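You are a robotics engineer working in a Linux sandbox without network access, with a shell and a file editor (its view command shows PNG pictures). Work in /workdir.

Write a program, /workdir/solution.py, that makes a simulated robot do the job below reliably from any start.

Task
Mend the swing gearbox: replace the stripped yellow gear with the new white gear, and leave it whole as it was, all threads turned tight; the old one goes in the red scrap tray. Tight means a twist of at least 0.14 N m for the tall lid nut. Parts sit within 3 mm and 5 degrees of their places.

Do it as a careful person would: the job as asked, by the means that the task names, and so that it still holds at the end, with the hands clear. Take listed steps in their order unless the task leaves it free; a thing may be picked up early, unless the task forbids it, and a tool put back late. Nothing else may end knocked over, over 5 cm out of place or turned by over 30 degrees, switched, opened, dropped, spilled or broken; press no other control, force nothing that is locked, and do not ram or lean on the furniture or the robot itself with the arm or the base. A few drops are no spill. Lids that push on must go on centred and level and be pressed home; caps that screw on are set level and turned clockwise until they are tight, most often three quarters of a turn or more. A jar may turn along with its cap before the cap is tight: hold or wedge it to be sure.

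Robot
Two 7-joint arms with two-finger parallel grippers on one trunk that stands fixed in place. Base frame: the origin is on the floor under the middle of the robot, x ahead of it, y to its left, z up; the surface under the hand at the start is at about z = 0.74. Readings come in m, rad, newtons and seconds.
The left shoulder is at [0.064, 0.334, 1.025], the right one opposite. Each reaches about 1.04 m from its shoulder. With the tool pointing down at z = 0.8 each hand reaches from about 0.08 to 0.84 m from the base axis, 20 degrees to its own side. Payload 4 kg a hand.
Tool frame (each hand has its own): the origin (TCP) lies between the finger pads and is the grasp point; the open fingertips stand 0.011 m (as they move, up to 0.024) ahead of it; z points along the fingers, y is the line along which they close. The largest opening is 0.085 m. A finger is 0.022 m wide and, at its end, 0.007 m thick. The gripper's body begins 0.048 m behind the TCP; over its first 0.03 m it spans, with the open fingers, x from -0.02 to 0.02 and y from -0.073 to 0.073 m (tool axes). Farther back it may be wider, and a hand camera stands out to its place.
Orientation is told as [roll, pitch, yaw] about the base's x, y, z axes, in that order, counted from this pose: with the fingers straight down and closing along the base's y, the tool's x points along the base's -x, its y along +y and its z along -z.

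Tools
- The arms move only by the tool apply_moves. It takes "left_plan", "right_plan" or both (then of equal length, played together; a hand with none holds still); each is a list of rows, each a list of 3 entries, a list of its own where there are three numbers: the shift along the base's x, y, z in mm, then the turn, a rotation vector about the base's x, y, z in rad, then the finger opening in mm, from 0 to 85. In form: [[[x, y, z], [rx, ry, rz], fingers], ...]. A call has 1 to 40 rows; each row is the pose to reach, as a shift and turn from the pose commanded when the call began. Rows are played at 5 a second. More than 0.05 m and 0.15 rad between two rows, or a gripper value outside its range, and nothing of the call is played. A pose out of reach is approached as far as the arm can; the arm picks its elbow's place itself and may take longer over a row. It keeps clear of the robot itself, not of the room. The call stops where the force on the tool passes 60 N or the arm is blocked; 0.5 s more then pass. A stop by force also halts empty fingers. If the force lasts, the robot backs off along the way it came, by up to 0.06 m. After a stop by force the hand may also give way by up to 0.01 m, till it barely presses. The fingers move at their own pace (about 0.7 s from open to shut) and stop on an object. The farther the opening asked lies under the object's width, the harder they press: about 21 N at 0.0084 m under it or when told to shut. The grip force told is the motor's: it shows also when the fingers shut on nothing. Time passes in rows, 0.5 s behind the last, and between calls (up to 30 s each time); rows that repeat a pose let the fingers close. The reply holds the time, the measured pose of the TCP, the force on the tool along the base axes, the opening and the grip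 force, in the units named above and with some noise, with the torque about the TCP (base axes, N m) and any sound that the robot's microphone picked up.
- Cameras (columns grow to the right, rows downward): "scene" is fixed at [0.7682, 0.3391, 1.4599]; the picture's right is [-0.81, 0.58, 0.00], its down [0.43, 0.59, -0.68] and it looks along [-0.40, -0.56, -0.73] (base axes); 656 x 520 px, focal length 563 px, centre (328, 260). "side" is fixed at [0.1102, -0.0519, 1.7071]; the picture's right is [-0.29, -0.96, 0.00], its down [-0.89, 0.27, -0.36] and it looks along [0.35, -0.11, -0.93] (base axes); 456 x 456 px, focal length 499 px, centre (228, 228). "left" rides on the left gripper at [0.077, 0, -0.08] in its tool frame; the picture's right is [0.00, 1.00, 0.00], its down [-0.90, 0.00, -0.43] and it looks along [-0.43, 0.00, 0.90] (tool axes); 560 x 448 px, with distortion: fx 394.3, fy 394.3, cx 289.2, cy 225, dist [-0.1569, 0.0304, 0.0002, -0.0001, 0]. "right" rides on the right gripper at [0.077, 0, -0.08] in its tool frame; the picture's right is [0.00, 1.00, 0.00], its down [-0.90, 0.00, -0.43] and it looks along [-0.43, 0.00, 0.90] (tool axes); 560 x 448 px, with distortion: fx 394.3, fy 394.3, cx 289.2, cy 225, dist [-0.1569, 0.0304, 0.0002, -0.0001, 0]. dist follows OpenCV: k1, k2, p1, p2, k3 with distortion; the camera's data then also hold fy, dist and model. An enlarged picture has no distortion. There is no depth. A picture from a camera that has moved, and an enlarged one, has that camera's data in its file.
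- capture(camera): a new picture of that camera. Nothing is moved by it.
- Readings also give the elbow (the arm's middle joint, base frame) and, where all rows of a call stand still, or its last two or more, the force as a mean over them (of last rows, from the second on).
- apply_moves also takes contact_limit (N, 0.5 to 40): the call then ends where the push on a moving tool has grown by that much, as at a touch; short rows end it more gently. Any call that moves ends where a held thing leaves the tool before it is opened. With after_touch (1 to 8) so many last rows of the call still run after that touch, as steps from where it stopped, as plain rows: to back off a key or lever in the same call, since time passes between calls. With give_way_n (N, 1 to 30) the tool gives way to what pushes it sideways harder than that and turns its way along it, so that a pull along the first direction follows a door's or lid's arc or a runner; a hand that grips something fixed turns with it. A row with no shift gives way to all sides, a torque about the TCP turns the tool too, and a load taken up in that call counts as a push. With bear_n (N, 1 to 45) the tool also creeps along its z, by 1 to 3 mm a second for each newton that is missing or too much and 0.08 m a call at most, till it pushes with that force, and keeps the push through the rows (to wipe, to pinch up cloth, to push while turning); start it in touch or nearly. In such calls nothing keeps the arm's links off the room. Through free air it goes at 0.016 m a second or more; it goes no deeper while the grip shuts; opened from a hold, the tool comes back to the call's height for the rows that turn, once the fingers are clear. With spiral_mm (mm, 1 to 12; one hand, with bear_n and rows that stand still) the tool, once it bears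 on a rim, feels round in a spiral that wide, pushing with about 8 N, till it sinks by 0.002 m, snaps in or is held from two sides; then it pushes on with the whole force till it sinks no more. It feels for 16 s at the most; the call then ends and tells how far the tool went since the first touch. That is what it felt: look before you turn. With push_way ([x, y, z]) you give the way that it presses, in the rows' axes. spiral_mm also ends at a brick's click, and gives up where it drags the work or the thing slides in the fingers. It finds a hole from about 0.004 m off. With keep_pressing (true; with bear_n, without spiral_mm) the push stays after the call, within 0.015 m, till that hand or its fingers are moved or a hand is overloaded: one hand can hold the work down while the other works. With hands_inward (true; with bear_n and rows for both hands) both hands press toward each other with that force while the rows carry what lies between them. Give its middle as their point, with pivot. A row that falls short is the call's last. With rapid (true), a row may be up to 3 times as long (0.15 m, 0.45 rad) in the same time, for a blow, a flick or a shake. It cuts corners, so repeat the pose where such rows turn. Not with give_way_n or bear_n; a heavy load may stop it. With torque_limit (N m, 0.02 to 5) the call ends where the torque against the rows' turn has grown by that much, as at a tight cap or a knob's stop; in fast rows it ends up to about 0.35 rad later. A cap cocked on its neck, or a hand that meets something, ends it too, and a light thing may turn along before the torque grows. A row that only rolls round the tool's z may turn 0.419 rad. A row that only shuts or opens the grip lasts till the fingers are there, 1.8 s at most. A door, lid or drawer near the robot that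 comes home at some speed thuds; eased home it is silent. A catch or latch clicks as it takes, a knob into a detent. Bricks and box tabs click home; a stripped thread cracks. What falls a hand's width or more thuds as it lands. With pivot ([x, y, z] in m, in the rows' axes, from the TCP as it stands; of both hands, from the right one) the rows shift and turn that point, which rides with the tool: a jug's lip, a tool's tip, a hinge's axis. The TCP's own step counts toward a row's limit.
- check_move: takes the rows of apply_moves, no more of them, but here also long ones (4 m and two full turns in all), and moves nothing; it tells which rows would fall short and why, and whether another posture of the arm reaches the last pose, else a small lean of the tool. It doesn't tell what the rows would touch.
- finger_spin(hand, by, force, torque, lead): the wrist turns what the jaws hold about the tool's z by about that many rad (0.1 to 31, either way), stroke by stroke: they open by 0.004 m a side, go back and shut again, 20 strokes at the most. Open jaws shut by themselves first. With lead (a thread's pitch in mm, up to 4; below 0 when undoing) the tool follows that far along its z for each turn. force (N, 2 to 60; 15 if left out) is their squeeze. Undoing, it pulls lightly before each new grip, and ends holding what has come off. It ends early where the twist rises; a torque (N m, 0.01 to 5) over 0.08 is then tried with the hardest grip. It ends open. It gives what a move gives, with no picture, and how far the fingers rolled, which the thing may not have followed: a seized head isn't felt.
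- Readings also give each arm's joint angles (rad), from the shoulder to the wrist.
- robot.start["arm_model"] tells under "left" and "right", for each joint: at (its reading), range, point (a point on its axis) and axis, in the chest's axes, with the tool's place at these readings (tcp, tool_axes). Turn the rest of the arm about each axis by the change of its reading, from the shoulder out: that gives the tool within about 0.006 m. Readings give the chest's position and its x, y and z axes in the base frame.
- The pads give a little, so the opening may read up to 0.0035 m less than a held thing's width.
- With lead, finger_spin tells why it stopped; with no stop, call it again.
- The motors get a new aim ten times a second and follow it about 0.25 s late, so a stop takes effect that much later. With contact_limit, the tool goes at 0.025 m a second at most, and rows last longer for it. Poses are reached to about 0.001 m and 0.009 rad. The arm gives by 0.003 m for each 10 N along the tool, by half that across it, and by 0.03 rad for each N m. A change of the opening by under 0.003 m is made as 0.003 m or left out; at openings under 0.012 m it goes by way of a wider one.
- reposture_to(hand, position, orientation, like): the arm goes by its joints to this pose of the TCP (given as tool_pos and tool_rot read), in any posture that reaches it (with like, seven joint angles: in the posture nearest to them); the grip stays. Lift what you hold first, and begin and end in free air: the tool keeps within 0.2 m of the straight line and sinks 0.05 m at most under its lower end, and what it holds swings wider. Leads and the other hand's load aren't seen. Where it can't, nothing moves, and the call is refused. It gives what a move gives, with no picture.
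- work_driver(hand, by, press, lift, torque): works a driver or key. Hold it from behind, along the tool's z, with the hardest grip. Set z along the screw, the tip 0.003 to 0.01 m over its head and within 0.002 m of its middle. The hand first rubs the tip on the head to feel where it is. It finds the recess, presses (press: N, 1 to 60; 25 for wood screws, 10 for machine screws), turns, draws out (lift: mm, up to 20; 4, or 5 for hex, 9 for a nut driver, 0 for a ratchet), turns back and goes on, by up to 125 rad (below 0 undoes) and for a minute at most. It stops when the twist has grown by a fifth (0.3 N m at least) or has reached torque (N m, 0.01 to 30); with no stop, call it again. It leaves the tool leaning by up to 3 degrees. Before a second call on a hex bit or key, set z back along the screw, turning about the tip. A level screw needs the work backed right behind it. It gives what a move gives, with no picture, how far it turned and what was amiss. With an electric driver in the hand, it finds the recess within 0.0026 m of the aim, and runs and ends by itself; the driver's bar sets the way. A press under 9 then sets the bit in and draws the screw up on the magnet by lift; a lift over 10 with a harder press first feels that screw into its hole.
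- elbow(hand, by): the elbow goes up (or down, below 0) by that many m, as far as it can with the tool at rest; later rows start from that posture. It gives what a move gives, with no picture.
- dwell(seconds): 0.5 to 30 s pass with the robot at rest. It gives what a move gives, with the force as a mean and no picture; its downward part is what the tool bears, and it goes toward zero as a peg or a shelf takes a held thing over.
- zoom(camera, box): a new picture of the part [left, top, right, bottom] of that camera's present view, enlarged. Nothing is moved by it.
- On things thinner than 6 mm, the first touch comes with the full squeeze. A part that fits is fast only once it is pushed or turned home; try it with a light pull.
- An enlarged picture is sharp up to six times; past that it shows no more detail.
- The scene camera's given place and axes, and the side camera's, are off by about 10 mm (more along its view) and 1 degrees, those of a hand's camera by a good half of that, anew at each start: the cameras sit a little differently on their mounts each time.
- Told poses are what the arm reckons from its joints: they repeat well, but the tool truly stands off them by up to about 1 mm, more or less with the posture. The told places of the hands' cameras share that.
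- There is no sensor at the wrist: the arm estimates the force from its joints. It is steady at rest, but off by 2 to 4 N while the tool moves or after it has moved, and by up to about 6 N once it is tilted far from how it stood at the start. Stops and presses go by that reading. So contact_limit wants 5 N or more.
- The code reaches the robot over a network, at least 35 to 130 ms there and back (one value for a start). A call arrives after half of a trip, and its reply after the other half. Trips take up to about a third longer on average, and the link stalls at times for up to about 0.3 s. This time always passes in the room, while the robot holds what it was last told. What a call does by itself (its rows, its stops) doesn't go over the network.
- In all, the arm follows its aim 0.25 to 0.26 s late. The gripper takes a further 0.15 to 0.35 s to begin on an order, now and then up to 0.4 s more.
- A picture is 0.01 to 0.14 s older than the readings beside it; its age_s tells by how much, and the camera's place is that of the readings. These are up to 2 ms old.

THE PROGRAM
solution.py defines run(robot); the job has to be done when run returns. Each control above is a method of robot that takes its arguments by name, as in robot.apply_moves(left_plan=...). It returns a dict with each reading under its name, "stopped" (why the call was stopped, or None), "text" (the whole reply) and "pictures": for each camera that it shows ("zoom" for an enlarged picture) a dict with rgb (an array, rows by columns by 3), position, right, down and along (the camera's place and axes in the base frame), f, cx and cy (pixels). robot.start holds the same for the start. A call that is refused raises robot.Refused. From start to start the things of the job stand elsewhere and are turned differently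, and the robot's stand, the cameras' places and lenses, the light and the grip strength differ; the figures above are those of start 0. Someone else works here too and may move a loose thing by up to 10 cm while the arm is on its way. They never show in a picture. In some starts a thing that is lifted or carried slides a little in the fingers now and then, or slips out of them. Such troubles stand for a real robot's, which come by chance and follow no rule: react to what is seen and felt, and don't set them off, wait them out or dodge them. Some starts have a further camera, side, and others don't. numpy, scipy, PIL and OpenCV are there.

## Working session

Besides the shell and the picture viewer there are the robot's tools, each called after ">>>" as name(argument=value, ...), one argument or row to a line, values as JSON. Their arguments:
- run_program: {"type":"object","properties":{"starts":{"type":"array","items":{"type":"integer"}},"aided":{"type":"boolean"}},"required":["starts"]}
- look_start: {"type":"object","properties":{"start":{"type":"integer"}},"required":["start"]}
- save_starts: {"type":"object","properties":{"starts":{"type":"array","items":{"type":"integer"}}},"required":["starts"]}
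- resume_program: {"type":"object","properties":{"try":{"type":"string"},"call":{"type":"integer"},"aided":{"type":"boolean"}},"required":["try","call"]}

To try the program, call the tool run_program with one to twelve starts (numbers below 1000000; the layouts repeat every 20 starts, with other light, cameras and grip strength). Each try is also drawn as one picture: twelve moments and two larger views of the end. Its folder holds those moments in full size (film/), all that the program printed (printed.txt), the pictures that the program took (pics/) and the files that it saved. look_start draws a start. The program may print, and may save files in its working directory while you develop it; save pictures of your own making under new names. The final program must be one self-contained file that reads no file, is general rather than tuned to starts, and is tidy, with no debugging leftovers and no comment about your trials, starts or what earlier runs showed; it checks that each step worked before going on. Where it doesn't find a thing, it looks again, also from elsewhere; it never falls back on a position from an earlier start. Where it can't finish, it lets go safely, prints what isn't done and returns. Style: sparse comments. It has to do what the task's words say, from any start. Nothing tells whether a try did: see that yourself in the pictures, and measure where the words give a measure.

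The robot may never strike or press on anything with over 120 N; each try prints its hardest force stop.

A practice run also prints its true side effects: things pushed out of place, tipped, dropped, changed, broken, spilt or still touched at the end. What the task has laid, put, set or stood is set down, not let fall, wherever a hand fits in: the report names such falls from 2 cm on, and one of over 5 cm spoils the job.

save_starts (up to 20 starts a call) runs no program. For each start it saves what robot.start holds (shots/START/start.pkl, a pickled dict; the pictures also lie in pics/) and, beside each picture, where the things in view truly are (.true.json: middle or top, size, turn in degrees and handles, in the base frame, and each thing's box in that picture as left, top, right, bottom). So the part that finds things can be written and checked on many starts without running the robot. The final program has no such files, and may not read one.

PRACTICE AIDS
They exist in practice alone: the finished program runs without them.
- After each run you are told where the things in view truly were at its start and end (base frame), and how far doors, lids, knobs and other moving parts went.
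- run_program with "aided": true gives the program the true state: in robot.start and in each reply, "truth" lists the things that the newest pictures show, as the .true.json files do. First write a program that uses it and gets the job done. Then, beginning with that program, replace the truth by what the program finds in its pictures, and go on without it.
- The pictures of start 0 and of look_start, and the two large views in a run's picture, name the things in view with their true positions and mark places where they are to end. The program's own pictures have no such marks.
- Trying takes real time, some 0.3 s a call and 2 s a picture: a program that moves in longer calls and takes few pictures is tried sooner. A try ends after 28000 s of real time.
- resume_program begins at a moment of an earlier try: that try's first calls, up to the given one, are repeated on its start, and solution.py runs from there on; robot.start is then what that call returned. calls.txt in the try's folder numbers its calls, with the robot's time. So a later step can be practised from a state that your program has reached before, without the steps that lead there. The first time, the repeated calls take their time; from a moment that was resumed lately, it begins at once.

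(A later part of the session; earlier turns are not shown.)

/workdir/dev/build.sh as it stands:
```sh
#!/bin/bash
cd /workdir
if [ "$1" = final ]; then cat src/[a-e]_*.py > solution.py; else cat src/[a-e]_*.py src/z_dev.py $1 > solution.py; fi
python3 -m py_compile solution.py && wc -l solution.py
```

```bash
cd /workdir; cat src/e_job.py
```

```text
# ---------------------------------------------------------------- the bench

SURVEY = [(390, -300), (390, -130), (390, 40)]
WIDER_SURVEY = [(300, -220), (500, -220), (500, 0), (300, 0), (390, 200), (390, -400)]
ROUND_GEARBOX = [(PI / 2, 0, 180, 0), (PI / 2, 0.35, 190, 0), (PI / 2 + 0.6, 0, 200, 0.3),
                 (PI, 0, 200, 0), (3 * PI / 2, 0, 200, 0), (PI + 0.6, 0.35, 260, 0)]
ROUND_PART = [(PI / 2, 0.45), (PI / 2, -0.05), (PI, 0), (3 * PI / 2, 0), (5.9, 0)]
CRUISE = TABLE + 135
HOME = pose((400, -130, 1030), UP * PI / 2)
FAINT, SEEN, SURE = 0.22, 0.3, 0.42


class Bench:
    """What is known of the things on the table, and how to get about and look at them."""

    def __init__(self, robot):
        self.hand = Hand(robot)
        self.room = Thing('room', ROOM)
        self.gearbox, self.board, self.tray = Thing('gearbox', GEARBOX), Thing('board', BOARD), Thing('tray', TRAY)
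        self.knob, self.nuts, self.lid, self.spring = knob(), [nut() for _ in STUDS], lid(), spring()
        self.old, self.new = gear('old gear', yellow), gear('new gear', white)
        self.parts = [self.knob, *self.nuts, self.lid, self.spring, self.old, self.new]
        self.things = [self.gearbox, self.board, self.tray, *self.parts]

    def others(self, *things, room=False):
        known = [other for other in self.things + [self.room] * room if other.local is not None]
        return [(other.shape, other.pose) for other in known if other not in things]

    def clearance(self, T, opening, *spared):
        """The least gap between the gripper and anything known."""
        body = gripper(round(opening))
        points, back = mapped(T, body.points), inverse(T)
        return min((min(shape.distance(mapped(inverse(P), points)), body.distance(mapped(back @ P, shape.points)))
                    for shape, P in self.others(*spared, room=True)), default=np.inf)

    def route(self, target):
        """The poses over the hand and over the target between which it clears everything."""
        ends = self.hand.aim, target
        height = CRUISE + max(map(self.hand.overhang, ends))
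        return [raised(T, max(0, height - T[2, 3])) for T in ends]

    def travel(self, target):
        """Go to a pose over the work; tells whether the hand got there."""
        if self.hand.elbow_strays() and gap(self.hand.aim, target) > 60 and self.cruise(HOME):
            self.hand.reposture(HOME)
        return self.cruise(target)

    def cruise(self, target):
        hand, route = self.hand, self.route(target)
        if np.hypot(*(target - hand.aim)[:2, 3]) < 4 and swing(hand.aim, target) < 0.1:
            arrived = hand.move(target, step=5, rest=1, contact_limit=10)
        elif gap(route[1], target) < 1:
            arrived = hand.move(*route, rest=2)
        else:
            arrived = hand.move(*route) and hand.move(target, step=5, rest=1, contact_limit=10)
        if not arrived:
            hand.move(raised(hand.aim, 25), rest=2)
        return arrived

    def look_at(self, point, yaw=PI / 2, tilt=0.35, distance=440, roll=0.0):
        """A view of a point, from as near the given side as reach and room allow; none if they don't."""
        for pitch, side in (0, 0), (-0.15, 0), (0, 0.2), (0.2, 0), (-0.3, 0), (0, -0.2), (0, 0.4), (0.4, 0):
            T = viewpoint(np.asarray(point, float), yaw, tilt + pitch, distance, roll + side)
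            if strain(T) < 1 and self.clearance(T, self.hand.opening, self.hand.held) > 8:
                self.travel(T)
                return [self.hand.look()]
        return []

    def survey(self, places):
        return [view for x, y in places for view in self.look_at((x, y, TABLE))]

    def close_views(self, part, point):
        """Enlarged views of a part at this point, from three sides from which nothing hides it."""
        views, others = [], self.others(part)
        for yaw, tilt in ROUND_PART:
            eye = mapped(viewpoint(point, yaw, tilt, 260), CAMERA)
            front = point + UP * 4 + unit(eye - point) * 12
            hidden = any(shape.hides(mapped(inverse(T), [front]), mapped(inverse(T), eye))[0] for shape, T in others)
            if len(views) < 3 and not hidden:
                views += [self.hand.zoom(wide, [point], 22 + 1.3 * part.size) for wide in self.look_at(point, yaw, tilt, 260)]
        return views

    def find_everything(self):
        self.hand.reposture(viewpoint(np.r_[SURVEY[0], TABLE], PI / 2, 0.35, 440))
        views = self.survey(SURVEY)
        rough = find_gearbox(views)
        if rough.score < 0.5:
            views += self.survey(WIDER_SURVEY[:-1])
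            rough = find_gearbox(views)
        if rough.score < 0.3:
            raise Trouble('the gearbox was not found')
        rough = pose([*rough.pose[:2, 3], TABLE]) @ spun(heading(rough.pose))
        close = [view for way in ROUND_GEARBOX for view in self.look_at(mapped(rough, [0, -7, 90]), *way)]
        match = calibrate(close + views[1:2], rough)
        if match.score < 0.5:
            raise Trouble('the gearbox could not be measured')
        self.hand.fix = close[0].fix
        for view in views:
            view.fix = self.hand.fix
        self.gearbox.is_at(match.pose)
        self.room.is_at(pose(match.pose[:3, 3]))
        self.assign_seats()
        self.find_support(self.tray, views)
        self.find_support(self.board, views)
        likely = spots(views, white, self.new.size, TABLE + 15, self.others(self.board, self.tray, room=True))
        self.seek(self.new, likely[0] if likely else self.gearbox.pose[:3, 3])

    def assign_seats(self):
        seats = [(self.knob, 0, 99, SHAFT_TOP, PI), (self.lid, 0, 58, SHAFT_TOP, PI / 2),
                 (self.spring, 0, 72, SHAFT_TOP, PI / 2), (self.old, 0, 52, SHAFT_TOP, PI / 2)]
        for part, y, z, top, yaw in seats + [(nut, y, 62, STUD_TOP, PI) for nut, y in zip(self.nuts, STUDS)]:
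            part.seat = part.place = Place(self.gearbox, pose([0, y, z]), top - z, yaw + heading(self.gearbox.pose))
            part.support, part.local = self.gearbox, part.seat.local

    def find_support(self, thing, views=()):
        """Find the tray or the board, or the gearbox anew."""
        others = self.others(thing, *(part for part in self.parts if part.support is thing))
        for places in ([] if views else SURVEY), WIDER_SURVEY:
            views = [*views, *self.survey(places)]
            if thing is self.gearbox:
                match = best(follow(GEARBOX, thing.pose, [view], self.others(thing), 120) for view in views)
            else:
                match = find_oblong(thing.shape, views, (95, 255) if thing is self.tray else (15, 95), others)
            if match.pose is None:
                continue
            T = pose([*match.pose[:2, 3], self.room.pose[2, 3]]) @ spun(heading(match.pose))
            close = self.look_at(T[:3, 3], PI if thing is self.tray else PI / 2, 0.05, 270) or views
            T, score = follow(thing.shape, T, close, others, 10)
            if thing is self.board:
                close = close + self.look_at(T[:3, 3], PI / 2, 0.6, 270)
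                T, _ = best(fit(PEGS, T @ spun(turn), close, [1, 1, 1, 1e-3, 1e-3, 0.02], (2, 1.2, 0.8, 0.5), others)
                            for turn in (0, PI))
            if score > 0.25:
                return thing.is_at(T)
        raise Trouble(f'the {thing.name} was not found')

    def find_on_post(self, part, place):
        seat = place.support.pose @ place.local
        views = self.close_views(part, mapped(seat, part.centre) + UP * 5)
        if not views:
            return NO_MATCH
        starts = [scan(part.shape, [raised(seat, rise) @ spun(spin) for spin in part.spins(0.072)[:4]], views, 3, part.size / 25)[0]
                  for rise in (0, 4, 8)]
        return best(refit(part, start, views, self.others(part), 1e-3) for start in starts)

    def find_loose(self, part, wide):
        """Enlarge the likeliest spots of the picture just taken, and measure the best of them from near."""
        others, guess = self.others(part, room=True), NO_MATCH
        known = self.others(*(thing for thing in self.things if thing not in self.parts or thing.tint is not part.tint), room=True)
        for spot in spots([wide], part.tint, part.size, TABLE + 15, known)[:5]:
            if guess.score < 0.55:
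                guess = best([guess, find_part(part, spot, [self.hand.zoom(wide, [spot], 22 + 1.3 * part.size)], others)])
        if guess.score < FAINT:
            return NO_MATCH
        point = mapped(guess.pose, part.centre)
        views = self.close_views(part, point)
        return best([find_part(part, point, views, others), refit(part, guess.pose, views, others, 0.12)]) if views else guess

    def sightings(self, part, near, places):
        for place in places:
            if place and place.post:
                yield self.find_on_post(part, place), place
        box = self.gearbox.pose[:2, 3]
        looks = [(near[:2], PI / 2, 0.35), (near[:2], 3 * PI / 2, 0.1), (box, 3 * PI / 2, 0), (box, 5.9, 0), (box, PI / 2, 0)]
        for (x, y), yaw, tilt in looks + [(place, PI / 2, 0.35) for place in SURVEY + WIDER_SURVEY]:
            for wide in self.look_at((x, y, TABLE), yaw, tilt, 420):
                yield self.find_loose(part, wide), None

    def seek(self, part, near, places=()):
        """Find a part: on the posts of these places, then round a point, round the gearbox and all over the table."""
        part.support = part.local = part.place = None
        found = [(FAINT, None, None)]
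        for (T, score), place in self.sightings(part, near, places):
            if T is not None:
                found.append((score * 0.7 ** sum(gap(T, miss) < 8 for miss in part.misses), T, place))
            if found[-1][0] > SURE:
                break
        _, T, part.place = max(found, key=lambda sighting: sighting[0])
        if T is None:
            raise Trouble(f'the {part.name} was not found')
        part.lay(part.place.support if part.place else self.room, T)

    def track(self, support, views):
        """Bring the pose of a support up to date; tells whether it stood about where it was believed."""
        if support is self.room:
            return True
        before, others = support.pose, self.others(support)
        T, score = follow(support.shape, before, views, others, 15)
        if support is self.board:
            T, _ = fit(PEGS, T, views, [0.6, 0.6, 0.1, 1e-4, 1e-4, 0.005], (1, 0.6, 0.4), others)
        if score < FAINT:
            self.find_support(support)
            return False
        support.is_at(T)
        return gap(before, T) < 4

    def sight(self, part, views):
        """Measure a part where it is believed to be; tells whether it is there."""
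        T, upright = part.pose, lean(part.pose) < 0.05
        play = 0.7 if part.place and part.place.post and part is not self.spring else 2.0
        slack = [play, play, 0.2, 1e-3, 1e-3, part.spin_slack] if upright else [play, play, 0.4, 0.02, 0.02, 0.04]
        turns = (0, -0.07, 0.07, 0.14) if part.period == TOOTH else (0,)
        match = best(fit(part.outline(T), T @ spun(turn), views, slack, (reach, 0.6, 0.4), self.others(part),
                         inverse(T) @ pose(part.middle)) for turn in turns for reach in (1, 2.5))
        seen = match.score > (SEEN if upright else FAINT)
        if seen:
            part.is_at(match.pose)
        return seen

    def sight_held(self, part, views):
        """Measure how the part sits between the pads, along which it may have slid."""
        axes, others = inverse(part.local) @ pose(-UP * 15), self.others(part)

        def fitted(slide, slack, reach):
            start = self.hand.pose @ raised(part.local, -slide)
            return fit(part.outline(start), start, views, slack + [0.003, 0.003, part.spin_slack], (reach, 0.6, 0.4), others, axes)

        firm = best(fitted(0, [1, 0.3, 0.15], reach) for reach in (1, 1.8))
        slid = best(fitted(slide, [0.1, 0.3, 1], 1) for slide in range(2, 13, 2))
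        sideways = abs((inverse(self.hand.pose) @ firm.pose - part.local)[0, 3])
        match = slid if slid.score > firm.score * (1.15 if sideways < 1.5 else 0.95) else firm
        if match.score > FAINT:
            part.is_at(match.pose)


# ---------------------------------------------------------------- the job

STROKE = (0.9, 5.9)
Option = namedtuple('Option', 'cost pose opening choice')


class Job(Bench):
    def __init__(self, robot):
        super().__init__(robot)
        self.steps = []

    def choose(self, options, room, spared, failed=()):
        """The cheapest option that is in reach and leaves the gripper about `room` mm on its way in."""
        failed, queue = list(failed), [(o.cost + 10 * max(0, strain(o.pose) - 0.85), i, 0) for i, o in enumerate(options)]
        heapq.heapify(queue)
        while queue:
            cost, i, stage = heapq.heappop(queue)
            _, T, opening, choice = options[i]
            if stage < 2 and any(gap(T, bad) < 12 and swing(T, bad) < 0.25 for bad in failed):
                heapq.heappush(queue, (cost + 6, i, 2))
            elif stage % 2 == 0:
                tight = self.clearance(T, opening, *spared)
                around = min(self.clearance(way, opening, *spared) for way in (raised(T, 4), T @ pose(UP * 35)))
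                heapq.heappush(queue, (cost + 0.5 * max(0, room - around) + 6 * max(0, -tight), i, stage + 1))
            elif self.hand.reaches(*self.route(T), T):
                return choice
            elif len(failed) < 30:
                failed.append(T)
            else:
                break
        raise Trouble('a place is out of reach')

    def choose_grasp(self, part, failed):
        yaw, T = part.place.yaw if part.place else PI / 2, part.pose
        grasps = [(0.0 if part.place else 1.0, grasp) for grasp in proper_grasps(part, part.opening)]
        if not part.place:
            grasps += [(0.0, grasp) for grasp in proper_grasps(part, part.width + 14)]
            grasps += [(3 + cost, grasp) for cost, grasp in side_grasps(part)]
        options = [Option(cost + 0.1 * abs(wrist_yaw(T @ grasp.local) - yaw) + lean(T @ grasp.local), T @ grasp.local, grasp.opening, grasp)
                   for cost, grasp in grasps if strain(T @ grasp.local) < 1]
        return self.choose(options, 1.5 if part.place else 4, [part] if part.place else [], failed)

    def inspect(self, part, *points):
        return self.hand.inspect([part.middle, *points], 10 + 0.8 * part.width)

    def take(self, part):
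        """Pick a part up, from above if it stands free."""
        hand, failed = self.hand, []
        for _ in range(8):
            grasp = self.choose_grasp(part, failed)
            post = part.place.post if part.place else 0
            hover = pose(UP * (max(post, part.height) + 38 - part.hold[2] if grasp.proper else 35))
            hand.opening = min(grasp.opening + 12, 85)
            arrived = self.travel(part.pose @ grasp.local @ hover)
            views = self.inspect(part)
            if not self.track(part.support, views):
                continue
            if not self.sight(part, views):
                part.misses.append(part.pose)
                self.seek(part, part.middle, [part.place])
            elif arrived and self.grip(part, grasp, hover):
                return part.misses.clear()
            else:
                failed.append(part.pose @ grasp.local)
                if not part.place:
                    self.seek(part, part.middle)
        raise Trouble(f'the {part.name} could not be taken')

    def grip(self, part, grasp, hover):
        """Close on the part and draw it off its place; tells whether it is in the hand."""
        hand, T = self.hand, part.pose @ grasp.local
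        threaded = part in self.nuts and part.place is part.seat
        if threaded:
            T = placed(spun(STROKE[0]), T[:3, 3])
        hand.opening, hand.grasp = grasp.opening, grasp
        hand.move(T @ hover, rest=1)
        hand.move(T, step=4, contact_limit=7)
        if gap(hand.pose, T) < 2.5:
            hand.fingers(grasp.width - 9)
            if abs(hand.width - grasp.width) > 2.5:
                part.misses.append(part.pose)
            elif (not threaded or self.unscrew(part)) and self.draw_off(part):
                return True
            hand.fingers(grasp.opening)
        hand.move(hand.aim @ hover, step=10)
        return False

    def draw_off(self, part):
        hand, place, support, start = self.hand, part.place, part.support, self.hand.aim
        if part is self.old and not self.new.seat:
            self.new.seat = place._replace(local=place.local @ spun(heading(part.local)))
        part.lay(hand, part.pose)
        hand.held, part.place = part, None
        clear = raised(start, (place.post if place else 0) + 14)
        if any(hand.move(clear, step=4, contact_limit=14) for _ in range(2 if part is self.knob else 1)):
            return True
        hand.move(start, step=4, contact_limit=7)
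        part.lay(support, part.pose)
        hand.held, part.place = None, place
        return False

    def lay_down(self, part):
        """Set the held part on a free spot of the table, as nearly upright as the grasp allows."""
        hand, others, options = self.hand, self.others(part), []
        _, pitch, height = stance(part, hand.grasp._replace(local=inverse(part.local)))
        for x, y in product(range(-135, 170, 20), range(-160, 340, 20)):
            spot = mapped(self.room.pose, (x, y, 0))
            free = min(shape.distance(mapped(inverse(T), [spot + UP * 3])) for shape, T in others) - part.size
            if free > 15 and strain(pose(spot + part.hold) @ spun(PI)) < 0.93:
                for yaw in np.arange(1, 6.3, 0.5):
                    T = spun(yaw) @ pose(turn=(0, pitch, 0))
                    T = placed(T, spot + UP * height - mapped(T @ part.local, part.centre) * [1, 1, 0])
                    cost = 0.08 * max(0, 50 - free) + np.hypot(x, y) / 200 + 0.1 * yaw
                    options += [Option(cost, raised(T, 10), hand.grasp.opening, T)] * bool(strain(T) < 1)
        target = self.choose(options, 10, [part])
        self.travel(raised(target, 25))
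        hand.move(raised(target, 12), step=4, contact_limit=7)
        hand.move(raised(target, -3), step=2, contact_limit=6)
        part.lay(self.room, part.pose)
        hand.held = part.place = None
        hand.fingers(hand.grasp.opening)
        hand.move(hand.aim @ pose(UP * 45), step=8)

    def stroke(self, nut, start, end, squeeze):
        """Turn a nut from one heading of the hand to another, following its thread."""
        hand, grasp = self.hand, mapped(nut.pose, nut.hold)
        if hand.opening > nut.width:
            hand.move(pose(grasp) @ spun(start))
            hand.fingers(nut.width - squeeze)
        rise = (end - start) * LEAD
        nut.is_at(raised(nut.pose, rise))
        hand.move(pose(grasp + UP * rise) @ spun(end))

    def unscrew(self, nut):
        """Turn the nut until a light pull lifts it; tells whether it came free."""
        hand = self.hand
        for _ in range(12):
            self.stroke(nut, *STROKE, 9)
            if nut.local[2, 3] > nut.seat.local[2, 3] + THREAD:
                turned = hand.aim
                if hand.move(raised(turned, 5), step=1, contact_limit=6):
                    nut.is_at(raised(nut.pose, 5))
                    return True
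                hand.move(turned, step=2)
                nut.is_at(raised(nut.pose, -0.4))
            hand.fingers(nut.opening)
        return False

    def tighten(self, nut, angle, torque):
        self.hand.fingers(nut.opening)
        self.hand.move(pose(mapped(nut.pose, nut.hold)) @ spun(3.5))
        return self.hand.twist(angle, torque)

    def screw(self, nut):
        """Run the nut down with a light grip, then tighten it in short turns; tells whether it is tight."""
        hand, axis = self.hand, pose(nut.pose[:3, 3])
        turns = np.linspace(0, wrist_yaw(hand.aim) - STROKE[0], 24)
        hand.move(*(raised(axis @ spun(-turn) @ inverse(axis) @ hand.aim, -turn * LEAD) for turn in turns[1:]))
        nut.local = raised(nut.seat.local, THREAD - turns[-1] * LEAD)
        for _ in range(5):
            hand.fingers(nut.opening)
            self.stroke(nut, STROKE[1], STROKE[0] + 0.3, 4.5)
        nut.local = nut.seat.local
        tight = any(self.tighten(nut, 0.7, torque) for torque in [0.18] * 10 + [0.15] * 6)
        for torque in (0.21, 0.25) if tight else ():
            self.tighten(nut, 0.35, torque)
        return tight

    def push_home(self, knob):
        """Press on the knob's top with shut fingers; tells whether it snapped in."""
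        hand = self.hand
        top = placed(hand.aim, mapped(knob.pose, UP * (knob.height + tip_reach(0))))
        hand.fingers(knob.opening)
        hand.move(raised(top, 10), step=10)
        hand.fingers(0)
        hand.move(raised(top, -3), step=2, contact_limit=6)
        for force in 26, 36:
            if 'snap' not in hand.sounds:
                hand.press(force)
        hand.move(raised(top, 10), step=10)
        return 'snap' in hand.sounds

    def choose_spin(self, part, place, offset):
        """The turn about its axis with which the held part best goes in its place."""
        seat, options = place.support.pose @ place.local, []
        for turn in np.arange(offset, 2 * PI - 0.01, part.period or PI / 12):
            T = seat @ spun(turn) @ inverse(part.local)
            options += [Option(0.1 * abs(wrist_yaw(T) - place.yaw), T, part.opening, spun(turn))] * bool(strain(T) < 1)
        return self.choose(options, 1.5, [part])

    def put(self, part, place):
        """Set the held part in its place; tells whether it is there, and fast if it is to be."""
        hand = self.hand
        for attempt in range(4):
            local = place.local @ self.choose_spin(part, place, attempt // 2 * TOOTH / 2 if part is self.new else 0)
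            arrived = self.travel(raised(place.support.pose @ local @ inverse(part.local), place.post + 14))
            views = self.inspect(part, mapped(place.support.pose @ local, UP * place.post))
            self.sight_held(part, views)
            if self.track(place.support, views) and arrived and self.lower(part, place, place.support.pose @ local):
                break
        else:
            return False
        hand.held, part.place = None, place
        part.support, part.local = place.support, local @ spun(heading(inverse(place.support.pose @ local) @ part.pose))
        fast = True
        if place is part.seat and part in (self.knob, *self.nuts):
            fast = self.push_home(part) if part is self.knob else self.screw(part)
        hand.fingers(part.opening)
        hand.move(raised(hand.aim, part.pose[2, 3] + max(place.post, part.height) + 38 - hand.aim[2, 3]), step=10, rest=2)
        views = self.inspect(part)
        if place.post:
            self.track(place.support, views)
        return self.sight(part, views) and fast

    def lower(self, part, place, seat):
        """Lower the held part over its post, feeling for the hole if need be; tells whether it is down."""
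        hand, target = self.hand, seat @ inverse(part.local)
        depth = THREAD if part in self.nuts and place is part.seat else 0.0

        def down():
            return part.pose[2, 3] < seat[2, 3] + depth + 3.5

        hand.sounds.clear()
        hand.move(raised(target, place.post + 8), step=5, rest=1)
        hand.move(raised(target, place.post + 6), raised(target, depth - 1.5), step=2, contact_limit=6)
        if not down():
            self.sight_held(part, self.inspect(part))
        if place.post and not down():
            hand.press(8, spiral_mm=3)
        if down():
            return True
        hand.move(raised(hand.aim, target[2, 3] + place.post + 14 - hand.aim[2, 3]), step=4, contact_limit=14)
        return False

    def shift(self, part, place):
        """Bring a part to a place, or with none to a free spot of the table; whatever falls is picked up again."""
        for _ in range(10):
            try:
                self.take(part)
                if place and self.hand.grasp.proper and self.put(part, place):
                    return
                if self.hand.held:
                    self.lay_down(part)
                    self.seek(part, part.middle)
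                if not place:
                    return
            except Dropped:
                self.hand.held = None
                self.hand.fingers(part.opening)
                self.hand.move(self.route(self.hand.aim)[0], step=20)
                self.seek(part, self.hand.pose[:3, 3], [part.seat, part.parking])
        raise Trouble(f'the {part.name} would not go in its place')

    def assign_parking(self):
        for part, peg in (self.nuts[0], 0), (self.nuts[1], 1), (self.knob, 2), (self.spring, 3):
            part.parking = Place(self.board, pose([*PEG_PLACES[peg], BOARD_TOP]), PEG_TOP - BOARD_TOP, PI / 2)
        turn = PI * round(wrap(heading(self.gearbox.pose) - heading(self.board.pose)) / PI)
        self.lid.parking = Place(self.board, pose([0, 0, BOARD_TOP]) @ spun(turn), 0, PI / 2)
        options = []
        for spot in product((-32, -16, 0, 16, 32), (-20, 0, 20), [4]):
            T = pose(mapped(self.tray.pose, spot + self.old.hold), UP * PI)
            options.append(Option(0.006 * np.hypot(*spot[:2]) - 0.01 * T[1, 3], T, self.old.opening, pose(spot)))
        self.old.parking = Place(self.tray, self.choose(options, 10, []), 0, PI)

    def mend(self):
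        removed = [self.knob, *self.nuts, self.lid, self.spring, self.old]
        fitted = [self.new, self.spring, self.lid, *self.nuts, self.knob]
        self.steps = [('take off', part) for part in removed] + [('fit', part) for part in fitted]
        self.find_everything()
        self.assign_parking()
        if lean(self.new.pose) > 0.1 or BOARD.distance(mapped(inverse(self.board.pose), [self.new.middle])) < 35:
            self.shift(self.new, None)
        while self.steps:
            action, part = self.steps[0]
            self.shift(part, part.seat if action == 'fit' else part.parking)
            self.steps.pop(0)

    def withdraw(self):
        """Set down what is held, and take the hand clear of the work."""
        hand = self.hand
        try:
            if hand.held:
                self.lay_down(hand.held)
        except (Trouble, Dropped) as trouble:
            print(f'The {hand.held.name} could not be set down ({trouble}).')
            hand.held = None
        self.cruise(HOME)


def run(robot):
    job = Job(robot)
    try:
        park_left_arm(robot)
        job.mend()
        print('The gearbox is mended and the old gear is in the tray.')
    except (Trouble, robot.Refused) as trouble:
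        print(f'Stopped: {trouble}. Not done:', ', '.join(f'{action} the {part.name}' for action, part in job.steps))
    job.withdraw()
```

```bash
cd /workdir; cat src/c_find.py; cat src/z_dev.py; cat dev/x_near.py; cat dev/t18.py
```

```text
# ---------------------------------------------------------------- finding things

def ground(view, z=TABLE):
    """Where the middle of the picture meets the level z."""
    return view.onto(view.eye + view.camera[:3, 2], z)


def spots(views, tint, radius, z, others=()):
    """Places at the level z where a patch of about this radius stands out all round in a tint, strongest first."""
    found, cell = [], radius / 5
    around = np.rint([8 * level(k * PI / 8)[:2] for k in range(16)]).astype(int)
    for view in views:
        image, grid, seen = view.plan(ground(view, z), int(0.75 * (view.eye[2] - z) / cell), cell)
        surround = cv2.GaussianBlur(tint(image), (0, 0), 0.8)
        surround = np.percentile([np.roll(surround, shift, (0, 1)) for shift in around], 80, axis=0)
        patches = (cv2.GaussianBlur(tint(image), (0, 0), 2.2) - surround).astype(np.float32) * seen
        peaks = (patches == cv2.dilate(patches, np.ones((11, 11)))) & (patches > 5)
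        free = view.clear(grid[peaks], others)
        found += zip(patches[peaks][free], grid[peaks][free])
    places = []
    for _, place in sorted(found, key=lambda spot: -spot[0]):
        if all(np.linalg.norm(place - known) > 2 * radius for known in places):
            places.append(place)
    return places


def share_seen(shape, T, view):
    return view.clear(mapped(T, shape.points)).mean()


def find_gearbox(views):
    matches = []
    for view in views:
        for place in spots([view], blue, 10, TABLE + 124)[:2]:
            poses = [pose(place - UP * 124) @ spun(k * PI / 36) for k in range(72)]
            T = scan(WHOLE_GEARBOX, poses, [view], 12, 2)[0]
            T, score = fit(WHOLE_GEARBOX, T, [view], [8, 8, 12, 0.02, 0.02, 0.05], (4, 2.5, 1.5))
            matches.append(Match(T, score * share_seen(WHOLE_GEARBOX, T, view)))
    return best(matches)


def find_oblong(shape, views, shades, others):
    """Find a flat oblong thing on the table whose redness lies between the two `shades`."""
    matches = []
    for view in views:
        poses = [pose(ground(view)) @ spun(k * PI / 36) for k in range(36)]
        for T in scan(shape, poses, [view], 260, 4, lambda image: directions(red(image)))[:6]:
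            middle = mapped(T, [(x, y, 6) for x in (-35, 0, 35) for y in (-25, 0, 25)])
            shade = np.median(red(view.read(view.project(middle)[None])))
            if shades[0] < shade < shades[1] and view.clear(middle, others).mean() > 0.6:
                T, score = fit(shape, T, [view], [6, 6, 1, 0.003, 0.003, 0.06], (5, 3, 1.5), others)
                matches.append(Match(T, score * share_seen(shape, T, view)))
    return best(matches)


def calibrate(views, rough):
    """Find the error of the camera's mount, and the gearbox's pose, from views all round the gearbox."""
    sightings = []
    for view in views:
        view.fix = np.eye(4)
        ahead = mapped(rough, UP * 90) - view.eye
        poses = [pose(ahead * push / np.linalg.norm(ahead)) @ rough @ spun(turn)
                 for push in (-16, -8, 0, 8, 16) for turn in (-0.04, 0, 0.04)]
        T, score = best(fit(WHOLE_GEARBOX, T, [view], [8, 8, 12, 0.02, 0.02, 0.05], (4, 2.5, 1.5, 0.8))
                        for T in scan(WHOLE_GEARBOX, poses, [view], 36, 1.5)[:2])
        if score > 0.5:
            sightings.append((view, T))
    if len(sightings) < 4:
        return NO_MATCH
    marks = WHOLE_GEARBOX.points[::25]

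    def misfit(x):
        fix, T = pose(x[:3], x[3:6]), rough @ pose(x[6:9], x[9:])
        errors = [view.pixels(mapped(inverse(view.told @ fix) @ T, marks)) - view.project(mapped(seen, marks))
                  for view, seen in sightings]
        return np.r_[np.ravel(errors), x / [6, 6, 10, 0.015, 0.015, 0.015, 20, 20, 2, 0.003, 0.003, 0.1]]

    x = least_squares(misfit, np.zeros(12), loss='soft_l1', x_scale=[1, 1, 1, 0.01, 0.01, 0.01] * 2).x
    for view in views:
        view.fix = pose(x[:3], x[3:6])
    return fit(WHOLE_GEARBOX, rough @ pose([x[6], x[7], 0], UP * x[11]), views, [3, 3, 1, 0.003, 0.003, 0.02],
               (2, 1.2, 0.8, 0.5), mount_slack=[3, 3, 3, 0.01, 0.01, 0.01])


def levels(point, view, others):
    """The heights of the faces on which a part seen at this point may rest."""
    tops = set()
    for shape, T in others:
        for prism in shape.floors:
            local = mapped(inverse(T), view.onto(point, T[2, 3] + prism.z1 + 8))[:2]
            if (local > prism.corners.min(0) - 12).all() and (local < prism.corners.max(0) + 12).all():
                tops.add(round(T[2, 3] + prism.z1))
    return tops


def credit(part, T, views, others):
    """How well the views bear out a pose of a loose part: by its edges, its colour, and how much of it would show."""
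    core = mapped(T, np.outer(np.linspace(part.hollow + 4, part.height - 4, 7), UP))
    if any(other.distance(mapped(inverse(P), core)) < -3.4 for other, P in others):
        return 0.0
    shape, edges, colour, shown = part.outline(T), [], [], []
    inner = mapped(T, part.centre + (shape.points[::3] - part.centre) * [0.7, 0.7, 0.85])
    for view in views:
        rgb, clear = view.read(view.project(inner)[None])[0], view.clear(inner, others)
        colour.append(np.average(part.coloured(rgb), weights=clear + 1e-6))
        edges.append(fit(shape, T, [view], [0.3] * 3 + [1e-3] * 3, (0.7, 0.45), others).score)
        shown.append(clear.mean() + 1e-6)
    return np.average(edges, weights=shown) * min(1, np.average(colour, weights=shown) + 0.15) * np.mean(shown) ** 0.25


def refit(part, start, views, others, slant):
    """Refine a loose part's pose, letting it lean by about `slant`."""
    slack = [part.size / 8] * 3 + [slant, slant, part.spin_slack]
    T, _ = fit(part.outline(start), start, views, slack, np.geomspace(0.14 * part.size, 0.7, 3), others, pose(part.centre))
    return Match(T, credit(part, T, views, others) * (0.9 if slant > 0.01 else 1.0))


def tilted(part, middle, tilt):
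    """The poses of a part with this middle and tilt."""
    count = max(1, round(30 * np.sin(tilt)))
    spins = part.spins(0.072 if count == 1 else min(PI / 12, (part.period or 0) / 2))
    return [pose(middle) @ spun(yaw) @ pose(turn=(tilt, 0, 0)) @ spun(spin - yaw) @ pose(-part.centre)
            for yaw in np.arange(count) * 2 * PI / count for spin in spins]


def find_lying(part, point, views, others):
    """Find a loose part that lies on a level face near a point of the first view."""
    matches = []
    for z, (tilt, height) in product(levels(point, views[0], others), part.rests):
        slanted, poses = 0 < tilt < 3, tilted(part, views[0].onto(point, z + height), tilt)
        for start in scan(part.outline(poses[0]), poses, views[:1], part.size + 8, part.size / 25, part.trace)[:2]:
            for slant in [0.12] + [1e-3] * (not slanted):
                match = refit(part, start, views, others, slant)
                if slanted or mapped(match.pose, part.corners)[:, 2].min() > z - 4:
                    matches.append(match)
    return best(matches)


def find_propped(part, point, views, others):
    """Find a loose part that leans or hangs in any way, from several views."""
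    matches = []
    for z, tilt in product(levels(point, views[0], others), np.arange(0.2, max(part.rests)[0], 0.21)):
        poses = tilted(part, views[0].onto(point, z + part.size + 2), tilt)
        start = scan(part.outline(poses[0]), poses, views, part.size + 12, part.size / 25, part.trace, np.arange(-12, 13, 2))[0]
        matches.append(refit(part, start, views, others, 0.12))
    return best(matches)


def find_part(part, point, views, others):
    lying = find_lying(part, point, views, others)
    if lying.score > (0.5 if len(views) > 1 else 0.3):
        return lying
    T, score = find_propped(part, point, views, others)
    return best([lying, Match(T, 0.92 * score)])


def follow(shape, T, views, others, reach):
    """Measure anew a thing that stands on the table and may have been shifted by up to `reach`."""
    slack = [2, 2, 0.05, 1e-4, 1e-4, 0.02]
    still = fit(shape, T, views, [0.4, 0.4, 0.05, 1e-4, 1e-4, 0.003], (1.2, 0.8, 0.5), others)
    match = fit(shape, T, views, slack, (2, 1.2, 0.8, 0.5), others)
    match = match if match.score > 1.15 * still.score else still
    if match.score > 0.5:
        return match
    poses = scan(shape, [T @ spun(turn) for turn in np.arange(-6, 7) * 0.03], views[:1], reach, 1.5)
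    moved = best(fit(shape, T, views, slack, (2, 1.2, 0.8, 0.5), others) for T in poses[:2])
    return moved if moved.score > 1.25 * match.score else match



# ======== development only ========
import pickle, time, traceback
np.set_printoptions(precision=2, suppress=True, linewidth=200)
_LOG = open('log.txt', 'w'); _S = dict(t=0., ey=0., truth={}, views=[], job=None, n=0)
def log(*a): print('%6.1f #%d' % (_S['t'], _S['n']), *a, file=_LOG, flush=True)
def fmt(T): return 'None' if T is None else '%s r%s' % (T[:3, 3].round(2), np.r_[rotvec(spun(-heading(T)) @ T)[:2], heading(T)].round(3).tolist())
def _swivel(rep):
    T = pose(np.array(rep['right_tool_pos']) * 1000, Rotation.from_euler('xyz', rep['right_tool_rot']).as_rotvec())
    inward = np.cross(UP, mapped(T, UP * 290) - SHOULDER)
    return (np.array(rep['right_elbow']) * 1000 - SHOULDER) @ inward / np.linalg.norm(inward) - 45 * (1.3 - wrist_yaw(T))
class _Robot:
    def __init__(s, r): s._r = r; s.start = r.start; s.Refused = r.Refused
    def __getattr__(s, name):
        f = getattr(s._r, name)
        def call(**kw):
            rep = f(**kw); _S['n'] += 1
            if 'time_s' in rep: _S['t'] = rep['time_s']
            for t in rep.get('truth', []):
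                if 'centre' not in t: continue
                new = (tuple(t['centre']), t.get('yaw'), t.get('tilt')); old = _S['truth'].setdefault(t['name'], [])
                if new not in old[-(3 if 'nut' in t['name'] else 1):]:
                    if 'shorts' not in t['name']: log('        TRUE', t['name'], *new)
                    old.append(new)
            if 'right_tool_pos' in rep:
                _S['ey'] = min(_S['ey'], rep['right_elbow'][1])
                extra = [l.replace('the force on the tool changed by as much as was asked; the commanded pose now', 'TOUCH')[:170] for l in rep['text'].split('\n') if l and not l.startswith(('left_', 'right_', 'chest', 'time_s', 'right joints'))]
                opt = {k: v for k, v in kw.items() if 'plan' not in k and k not in ('position', 'orientation', 'like', 'hand')}
                log('    ', name[:6], len(kw.get('right_plan', [])), opt or '', np.array(rep['right_tool_pos']) * 1000, np.array(rep['right_tool_rot']).tolist(),
                    'F', np.array(rep['right_contact_force']), 'Tz', rep['right_wrist_torque'][2], 'w%.1f g%.0f ey%.2f sw%.0f q7 %.2f' % (rep['right_grip_width'] * 1000, rep['right_grip_force'], rep['right_elbow'][1], _swivel(rep), rep['right_joint angles'][6]), *extra)
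            elif name == 'check_move' and 'every row' not in rep['text']: log('    CHECK', rep['text'][:300].replace('\n', ' '))
            return rep
        return call
def _wrap(cls, name, show):
    f = getattr(cls, name)
    def g(self, *a, **k):
        pre = show(self, a, None, True)
        if pre: log(name, pre)
        r = f(self, *a, **k)
        post = show(self, a, r, False)
        if post: log('  ->', name, post)
        return r
    setattr(cls, name, g)
for _n in ('take', 'put', 'seek', 'find_support', 'unscrew', 'screw', 'lower', 'lay_down', 'grip', 'push_home'):
    _wrap(Job, _n, lambda s, a, r, pre: a[0].name if pre else '%s %s %s' % (a[0].name, r, fmt(a[0].pose)))
for _n in ('find_on_post', 'find_loose'):
    _wrap(Job, _n, lambda s, a, r, pre: None if pre else '%s %.2f %s' % (a[0].name, r.score, fmt(r.pose)))
_wrap(Job, 'choose_grasp', lambda s, a, r, pre: None if pre else '%s hand %s w%.0f o%.0f proper %s clr %.1f' % (a[0].name, fmt(a[0].pose @ r.local), r.width, r.opening, r.proper, s.clearance(a[0].pose @ r.local, r.opening, *[a[0]] * bool(a[0].place))))
_wrap(Job, 'track', lambda s, a, r, pre: None if pre else '%s %s %s' % (a[0].name, r, fmt(a[0].pose)))
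_wrap(Job, 'sight', lambda s, a, r, pre: None if pre else '%s %s local %s' % (a[0].name, r, fmt(a[0].local)))
_wrap(Job, 'sight_held', lambda s, a, r, pre: '%s was %s' % (a[0].name, fmt(a[0].local)) if pre else '%s %s local %s' % (a[0].name, r, fmt(a[0].local)))
_names = {id(v): k for k, v in globals().items() if isinstance(v, Shape)}
_fit = fit
def fit(shape, start, views, *a, **k):
    m = _fit(shape, start, views, *a, **k)
    if not _S.get('quiet'): log('       fit', _names.get(id(shape)), '%.2f' % m.score, 'moved', (m.pose - start)[:3, 3])
    return m
def _quiet(name):
    f = globals()[name]
    def g(*a, **k):
        _S['quiet'] = True; t = time.process_time(); m = f(*a, **k); _S['quiet'] = False
        log('  ', name, '%.2f' % m.score, fmt(m.pose), '%.1fs' % (time.process_time() - t)); return m
    globals()[name] = g
for _n in ('find_gearbox', 'find_oblong', 'calibrate', 'find_part'): _quiet(_n)
_view = Hand.view
def _viewlog(self, reply):
    v = _view(self, reply); job = _S['job']
    pic = dict(next(iter(reply['pictures'].values()))); pic['rgb'] = cv2.imencode('.png', np.asarray(pic['rgb']))[1]
    _S['views'].append(dict(n=_S['n'], t=_S['t'], pic=pic, hand=self.pose, aim=self.aim, w=self.width, fix=self.fix, held=self.held and self.held.name,
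                            things=[(t.name, _names[id(t.shape)], t.pose) for t in job.things if t.local is not None], truth=reply.get('truth')))
    if 'zoom' not in reply['pictures']: log('      look', len(_S['views']) - 1, 'pose-aim', (self.pose - self.aim)[:3, 3], (rotvec(self.pose @ inverse(self.aim)) * 1000).round())
    return v
Hand.view = _viewlog
_init = Job.__init__
def _jinit(self, robot): _S['job'] = self; _init(self, robot)
Job.__init__ = _jinit
_run = run
def run(robot):
    try: _run(_Robot(robot))
    except BaseException: log(traceback.format_exc()); print(traceback.format_exc()[-600:])
    finally:
        print('t=%.0f elbow %.2f calls %d' % (_S['t'], _S['ey'], _S['n'])); pickle.dump(_S['views'], open('views.pkl', 'wb'))

# ---- practice harness: let go of carried parts at random moments
_rng = np.random.default_rng(int(abs(np.sum(np.array([1.])))))
_D = dict(part=None, left=None, count={}, p=0.4)
_get = _Robot.__getattr__
def _getattr(s, name):
    call = _get(s, name)
    if name != 'apply_moves': return call
    def apply_moves(**kw):
        hand = _S['job'].hand; part = hand.held
        if 'rng' not in _D: _D['rng'] = np.random.default_rng(int(np.asarray(s.start['pictures']['scene']['rgb'], float).sum()) % 100003 + _SEED)
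        rng = _D['rng']
        if part is not _D['part']:
            _D['part'] = part; _D['left'] = None
            if part and _D['count'].get(id(part), 0) < 1 and rng.random() < _D['p'] * _WEIGHT.get(part.name, 1):
                _D['left'] = int(rng.integers(1, 26)); _D['low'] = part.pose[2, 3] + 12
        if part and _D['left'] is not None and 'right_plan' in kw and 'bear_n' not in kw:
            rows = kw['right_plan']
            for k, row in enumerate(rows):
                if hand.aim[2, 3] + row[0][2] + part.local[2, 3] > _D['low'] or _D['low'] < 0:
                    _D['low'] = -1; _D['left'] -= 1
                    if _NEAR:
                        d = np.hypot(*(hand.aim[:2, 3] + row[0][:2] - _S['job'].gearbox.pose[:2, 3]))
                        _D['left'] = 0 if d < 75 and hand.aim[2, 3] + row[0][2] + part.local[2, 3] > 860 and rng.random() < (0.5 if d > 2 else 0.12) else 5
                if _D['left'] == 0:
                    wide = min(85, hand.grasp.width + 5)
                    tail = (rows[k:] + rows[-1:] * 3)[:3]
                    plan = (rows[:k] + [[r[0], r[1], wide] for r in tail])[:38]
                    plan += [[plan[-1][0], plan[-1][1], wide], [plan[-1][0], plan[-1][1], max(0, hand.grasp.width - 9)]]
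                    log('HARNESS left the tool', part.name, hand.aim[:3, 3] + row[0])
                    _D['left'] = None; _D['count'][id(part)] = 1
                    rep = dict(call(**dict(kw, right_plan=plan))); rep['stopped'] = 'the held thing left the tool'
                    return rep
        return call(**kw)
    return apply_moves
_Robot.__getattr__ = _getattr
_SEED = 0
_WEIGHT = {'lid nut': 0.6}
_NEAR = False
_NEAR = True; _SEED = 1; _D['p'] = 0.45; _WEIGHT = {'lid nut': 0.4, 'knob': 0.6}
import sys,time; sys.path.insert(0,'/workdir/dev')
from drops import *
g=load(('a_core','b_models','c_find','d_hand','e_job')); globals().update({k:v for k,v in g.items() if not k.startswith('__') and k not in('views',)})
F=[c for k in sys.argv[1].split(',') for c in pickle.load(open(f'/tmp/found_{k}.pkl','rb'))]
st=pickle.load(open('/workdir/shots/1/start.pkl','rb'))
class R: start=st; Refused=Exception
import glob
g['Hand'].reaches=lambda s,*a: True
for run,kind,c,tilt,T in F:
    V=pickle.load(open(glob.glob(f'/workdir/runs/02[67]_start{run}')[0]+'/views.pkl','rb'))
    job=Job(R); th={n:P for n,s,P in V[-1]['things']}
    for t in job.gearbox,job.board,job.tray: t.is_at(th[t.name])
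    job.room.is_at(pose(job.gearbox.pose[:3,3]))
    p={'new':job.new,'old':job.old,'nut':job.nuts[0],'knob':job.knob,'lid':job.lid,'spring':job.spring}[kind]
    if run=='49': T=pose(c)@spun(-1.0)@pose(turn=(PI/2,0,0))@pose(-UP*6.75)
    if run=='11' and tilt==81: T=pose(c)@spun(np.radians(80+90))@pose(turn=(1.42,0,0))@pose(-UP*20)
    p.lay(job.room,T); t=time.time()
    if lean(T)<.05 and min(s.distance(mapped(inverse(P),[p.middle+UP*8])) for s,P in job.others(p,job.board))>40 and strain(raised(T,30)@spun(3))<.9: continue
    try: gr=job.choose_grasp(p,[])
    except Trouble as e: print(run,kind,tilt,e); continue
    H=T@gr.local; loc=inverse(H)@pose(mapped(T,[0,0,p.height/2]))
    print(run,kind,'t%d'%tilt,(c-job.gearbox.pose[:3,3]).round(),'proper' if gr.proper else 'side','w%.0f o%.0f'%(gr.width,gr.opening),'lean %.2f yaw %.1f'%(lean(H),wrist_yaw(H)),'mid',loc[:3,3].round(),'clr %.1f'%job.clearance(H,gr.opening),'stance',np.round(stance(p,gr),2),'strain %.2f'%strain(H),'%.0fs'%(time.time()-t),flush=True)
```

```bash
cd /workdir; dev/build.sh final; ls runs | tail -12; grep -n "choose_grasp spring\|lay_down\|HARNESS\|TRUE.*spring\|seek" runs/036_start12/log.txt | cut -c1-220 | tail -60
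```

```text
1409 solution.py
035_start68
035_start69
035_start70
035_start71
036_start0
036_start11
036_start12
036_start13
036_start14
036_start16
036_start7
036_start9
1123:1140.1 #632         TRUE clutch spring (0.296, -0.131, 0.758) 177.0 90
1125:1142.4 #633         TRUE clutch spring (0.296, -0.132, 0.747) 176.0 90
1127:1143.8 #634         TRUE clutch spring (0.299, -0.132, 0.746) 176.0 90
1130:1145.6 #635   -> lay_down spring None [ 296.36 -136.9   747.69] r[-0.784, -1.342, -1.113]
1131:1145.6 #635 seek spring
1151:1161.1 #651   -> seek spring None [ 299.27 -124.36  747.15] r[1.576, -0.0, 0.02]
1153:1161.1 #652   -> choose_grasp spring hand [ 299.4  -131.06  765.86] r[-0.0, 0.0, 1.59] w14 o28 proper False clr 1.7
1164:1176.8 #659         TRUE clutch spring (0.299, -0.132, 0.746) -179.0 90
1166:1178.1 #660         TRUE clutch spring (0.299, -0.131, 0.76) -179.0 90
1170:1178.1 #660 lay_down spring
1171:1178.1 #661         TRUE clutch spring (0.299, -0.132, 0.76) -179.0 90
1172:1179.8 #662         TRUE clutch spring (0.295, -0.13, 0.771) 177.0 90
1174:1181.2 #663         TRUE clutch spring (0.295, -0.13, 0.758) 177.0 90
1176:1183.6 #664         TRUE clutch spring (0.296, -0.13, 0.747) 177.0 90
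1178:1185.0 #665         TRUE clutch spring (0.296, -0.13, 0.746) 177.0 90
1181:1186.7 #666   -> lay_down spring None [ 297.13 -123.26  747.22] r[1.578, -0.0, -0.065]
1182:1186.7 #666 seek spring
1202:1202.7 #682   -> seek spring None [ 296.39 -136.19  747.57] r[-1.575, 0.0, 0.003]
1204:1202.7 #683   -> choose_grasp spring hand [ 296.37 -129.49  766.28] r[0.0, 0.0, 1.574] w14 o28 proper False clr 2.2
1215:1217.8 #690         TRUE clutch spring (0.296, -0.13, 0.747) 179.0 88
1217:1219.2 #691         TRUE clutch spring (0.296, -0.13, 0.761) 179.0 88
1221:1219.2 #691 lay_down spring
1222:1220.9 #693         TRUE clutch spring (0.296, -0.13, 0.772) 174.0 88
1224:1222.2 #694         TRUE clutch spring (0.296, -0.13, 0.758) 174.0 88
1226:1224.5 #695         TRUE clutch spring (0.296, -0.13, 0.747) 174.0 88
1228:1226.2 #696         TRUE clutch spring (0.296, -0.13, 0.746) 175.0 90
1231:1228.0 #697   -> lay_down spring None [ 295.96 -136.18  747.19] r[-1.573, -0.002, -0.067]
1232:1228.0 #697 seek spring
1252:1243.7 #713   -> seek spring None [ 297.14 -122.64  747.07] r[1.557, 0.0, 0.018]
1254:1243.7 #714   -> choose_grasp spring hand [ 297.26 -129.34  765.9 ] r[0.0, 0.0, 1.589] w14 o28 proper False clr 1.8
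1265:1259.1 #721         TRUE clutch spring (0.297, -0.13, 0.747) -178.0 89
1267:1260.5 #722         TRUE clutch spring (0.296, -0.13, 0.761) -178.0 89
1271:1260.5 #722 lay_down spring
1272:1262.4 #724         TRUE clutch spring (0.296, -0.13, 0.881) 176.0 89
1274:1267.6 #725         TRUE clutch spring (0.296, -0.13, 0.771) 176.0 89
1276:1268.9 #726         TRUE clutch spring (0.296, -0.13, 0.758) 176.0 89
1278:1271.2 #727         TRUE clutch spring (0.296, -0.13, 0.747) 176.0 89
1280:1272.8 #728         TRUE clutch spring (0.296, -0.13, 0.746) 176.0 90
1283:1274.5 #729   -> lay_down spring None [ 296.99 -122.67  746.6 ] r[1.557, 0.01, -0.069]
1284:1274.5 #729 seek spring
1304:1290.5 #745   -> seek spring None [ 298.21 -123.16  746.58] r[1.468, -0.001, -0.013]
1306:1290.5 #746   -> choose_grasp spring hand [ 298.04 -134.82  766.02] r[-0.001, 0.0, 1.557] w14 o28 proper False clr 1.9
1317:1306.8 #753         TRUE clutch spring (0.297, -0.13, 0.747) -179.0 88
1319:1308.1 #754         TRUE clutch spring (0.297, -0.13, 0.761) -179.0 88
1323:1308.1 #754 lay_down spring
1324:1309.8 #756         TRUE clutch spring (0.296, -0.129, 0.772) 176.0 89
1326:1311.2 #757         TRUE clutch spring (0.296, -0.129, 0.759) 176.0 89
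1328:1313.6 #758         TRUE clutch spring (0.296, -0.13, 0.747) 176.0 89
1330:1315.0 #759         TRUE clutch spring (0.297, -0.13, 0.746) 176.0 90
1333:1316.8 #760   -> lay_down spring None [ 297.38 -123.15  745.8 ] r[1.467, 0.003, -0.077]
1334:1316.8 #760 seek spring
1354:1332.4 #776   -> seek spring None [ 297.87 -135.97  747.08] r[-1.584, 0.0, 0.019]
1356:1332.4 #777   -> choose_grasp spring hand [ 297.59 -121.3   766.26] r[-0.0, -0.15, -1.552] w14 o28 proper False clr 0.8
1367:1347.2 #784         TRUE clutch spring (0.297, -0.13, 0.747) -178.0 89
1369:1348.5 #785         TRUE clutch spring (0.297, -0.131, 0.761) -178.0 89
1373:1348.5 #785 lay_down spring
1376:1348.5 #788         TRUE clutch spring (0.297, -0.131, 0.76) -178.0 89
1381:1348.5 #792         TRUE clutch spring (0.297, -0.131, 0.761) -178.0 89
1407:1348.5 #816 lay_down spring
1439:1362.6 #848         TRUE clutch spring (0.4, -0.123, 1.008) 3.0 97
```

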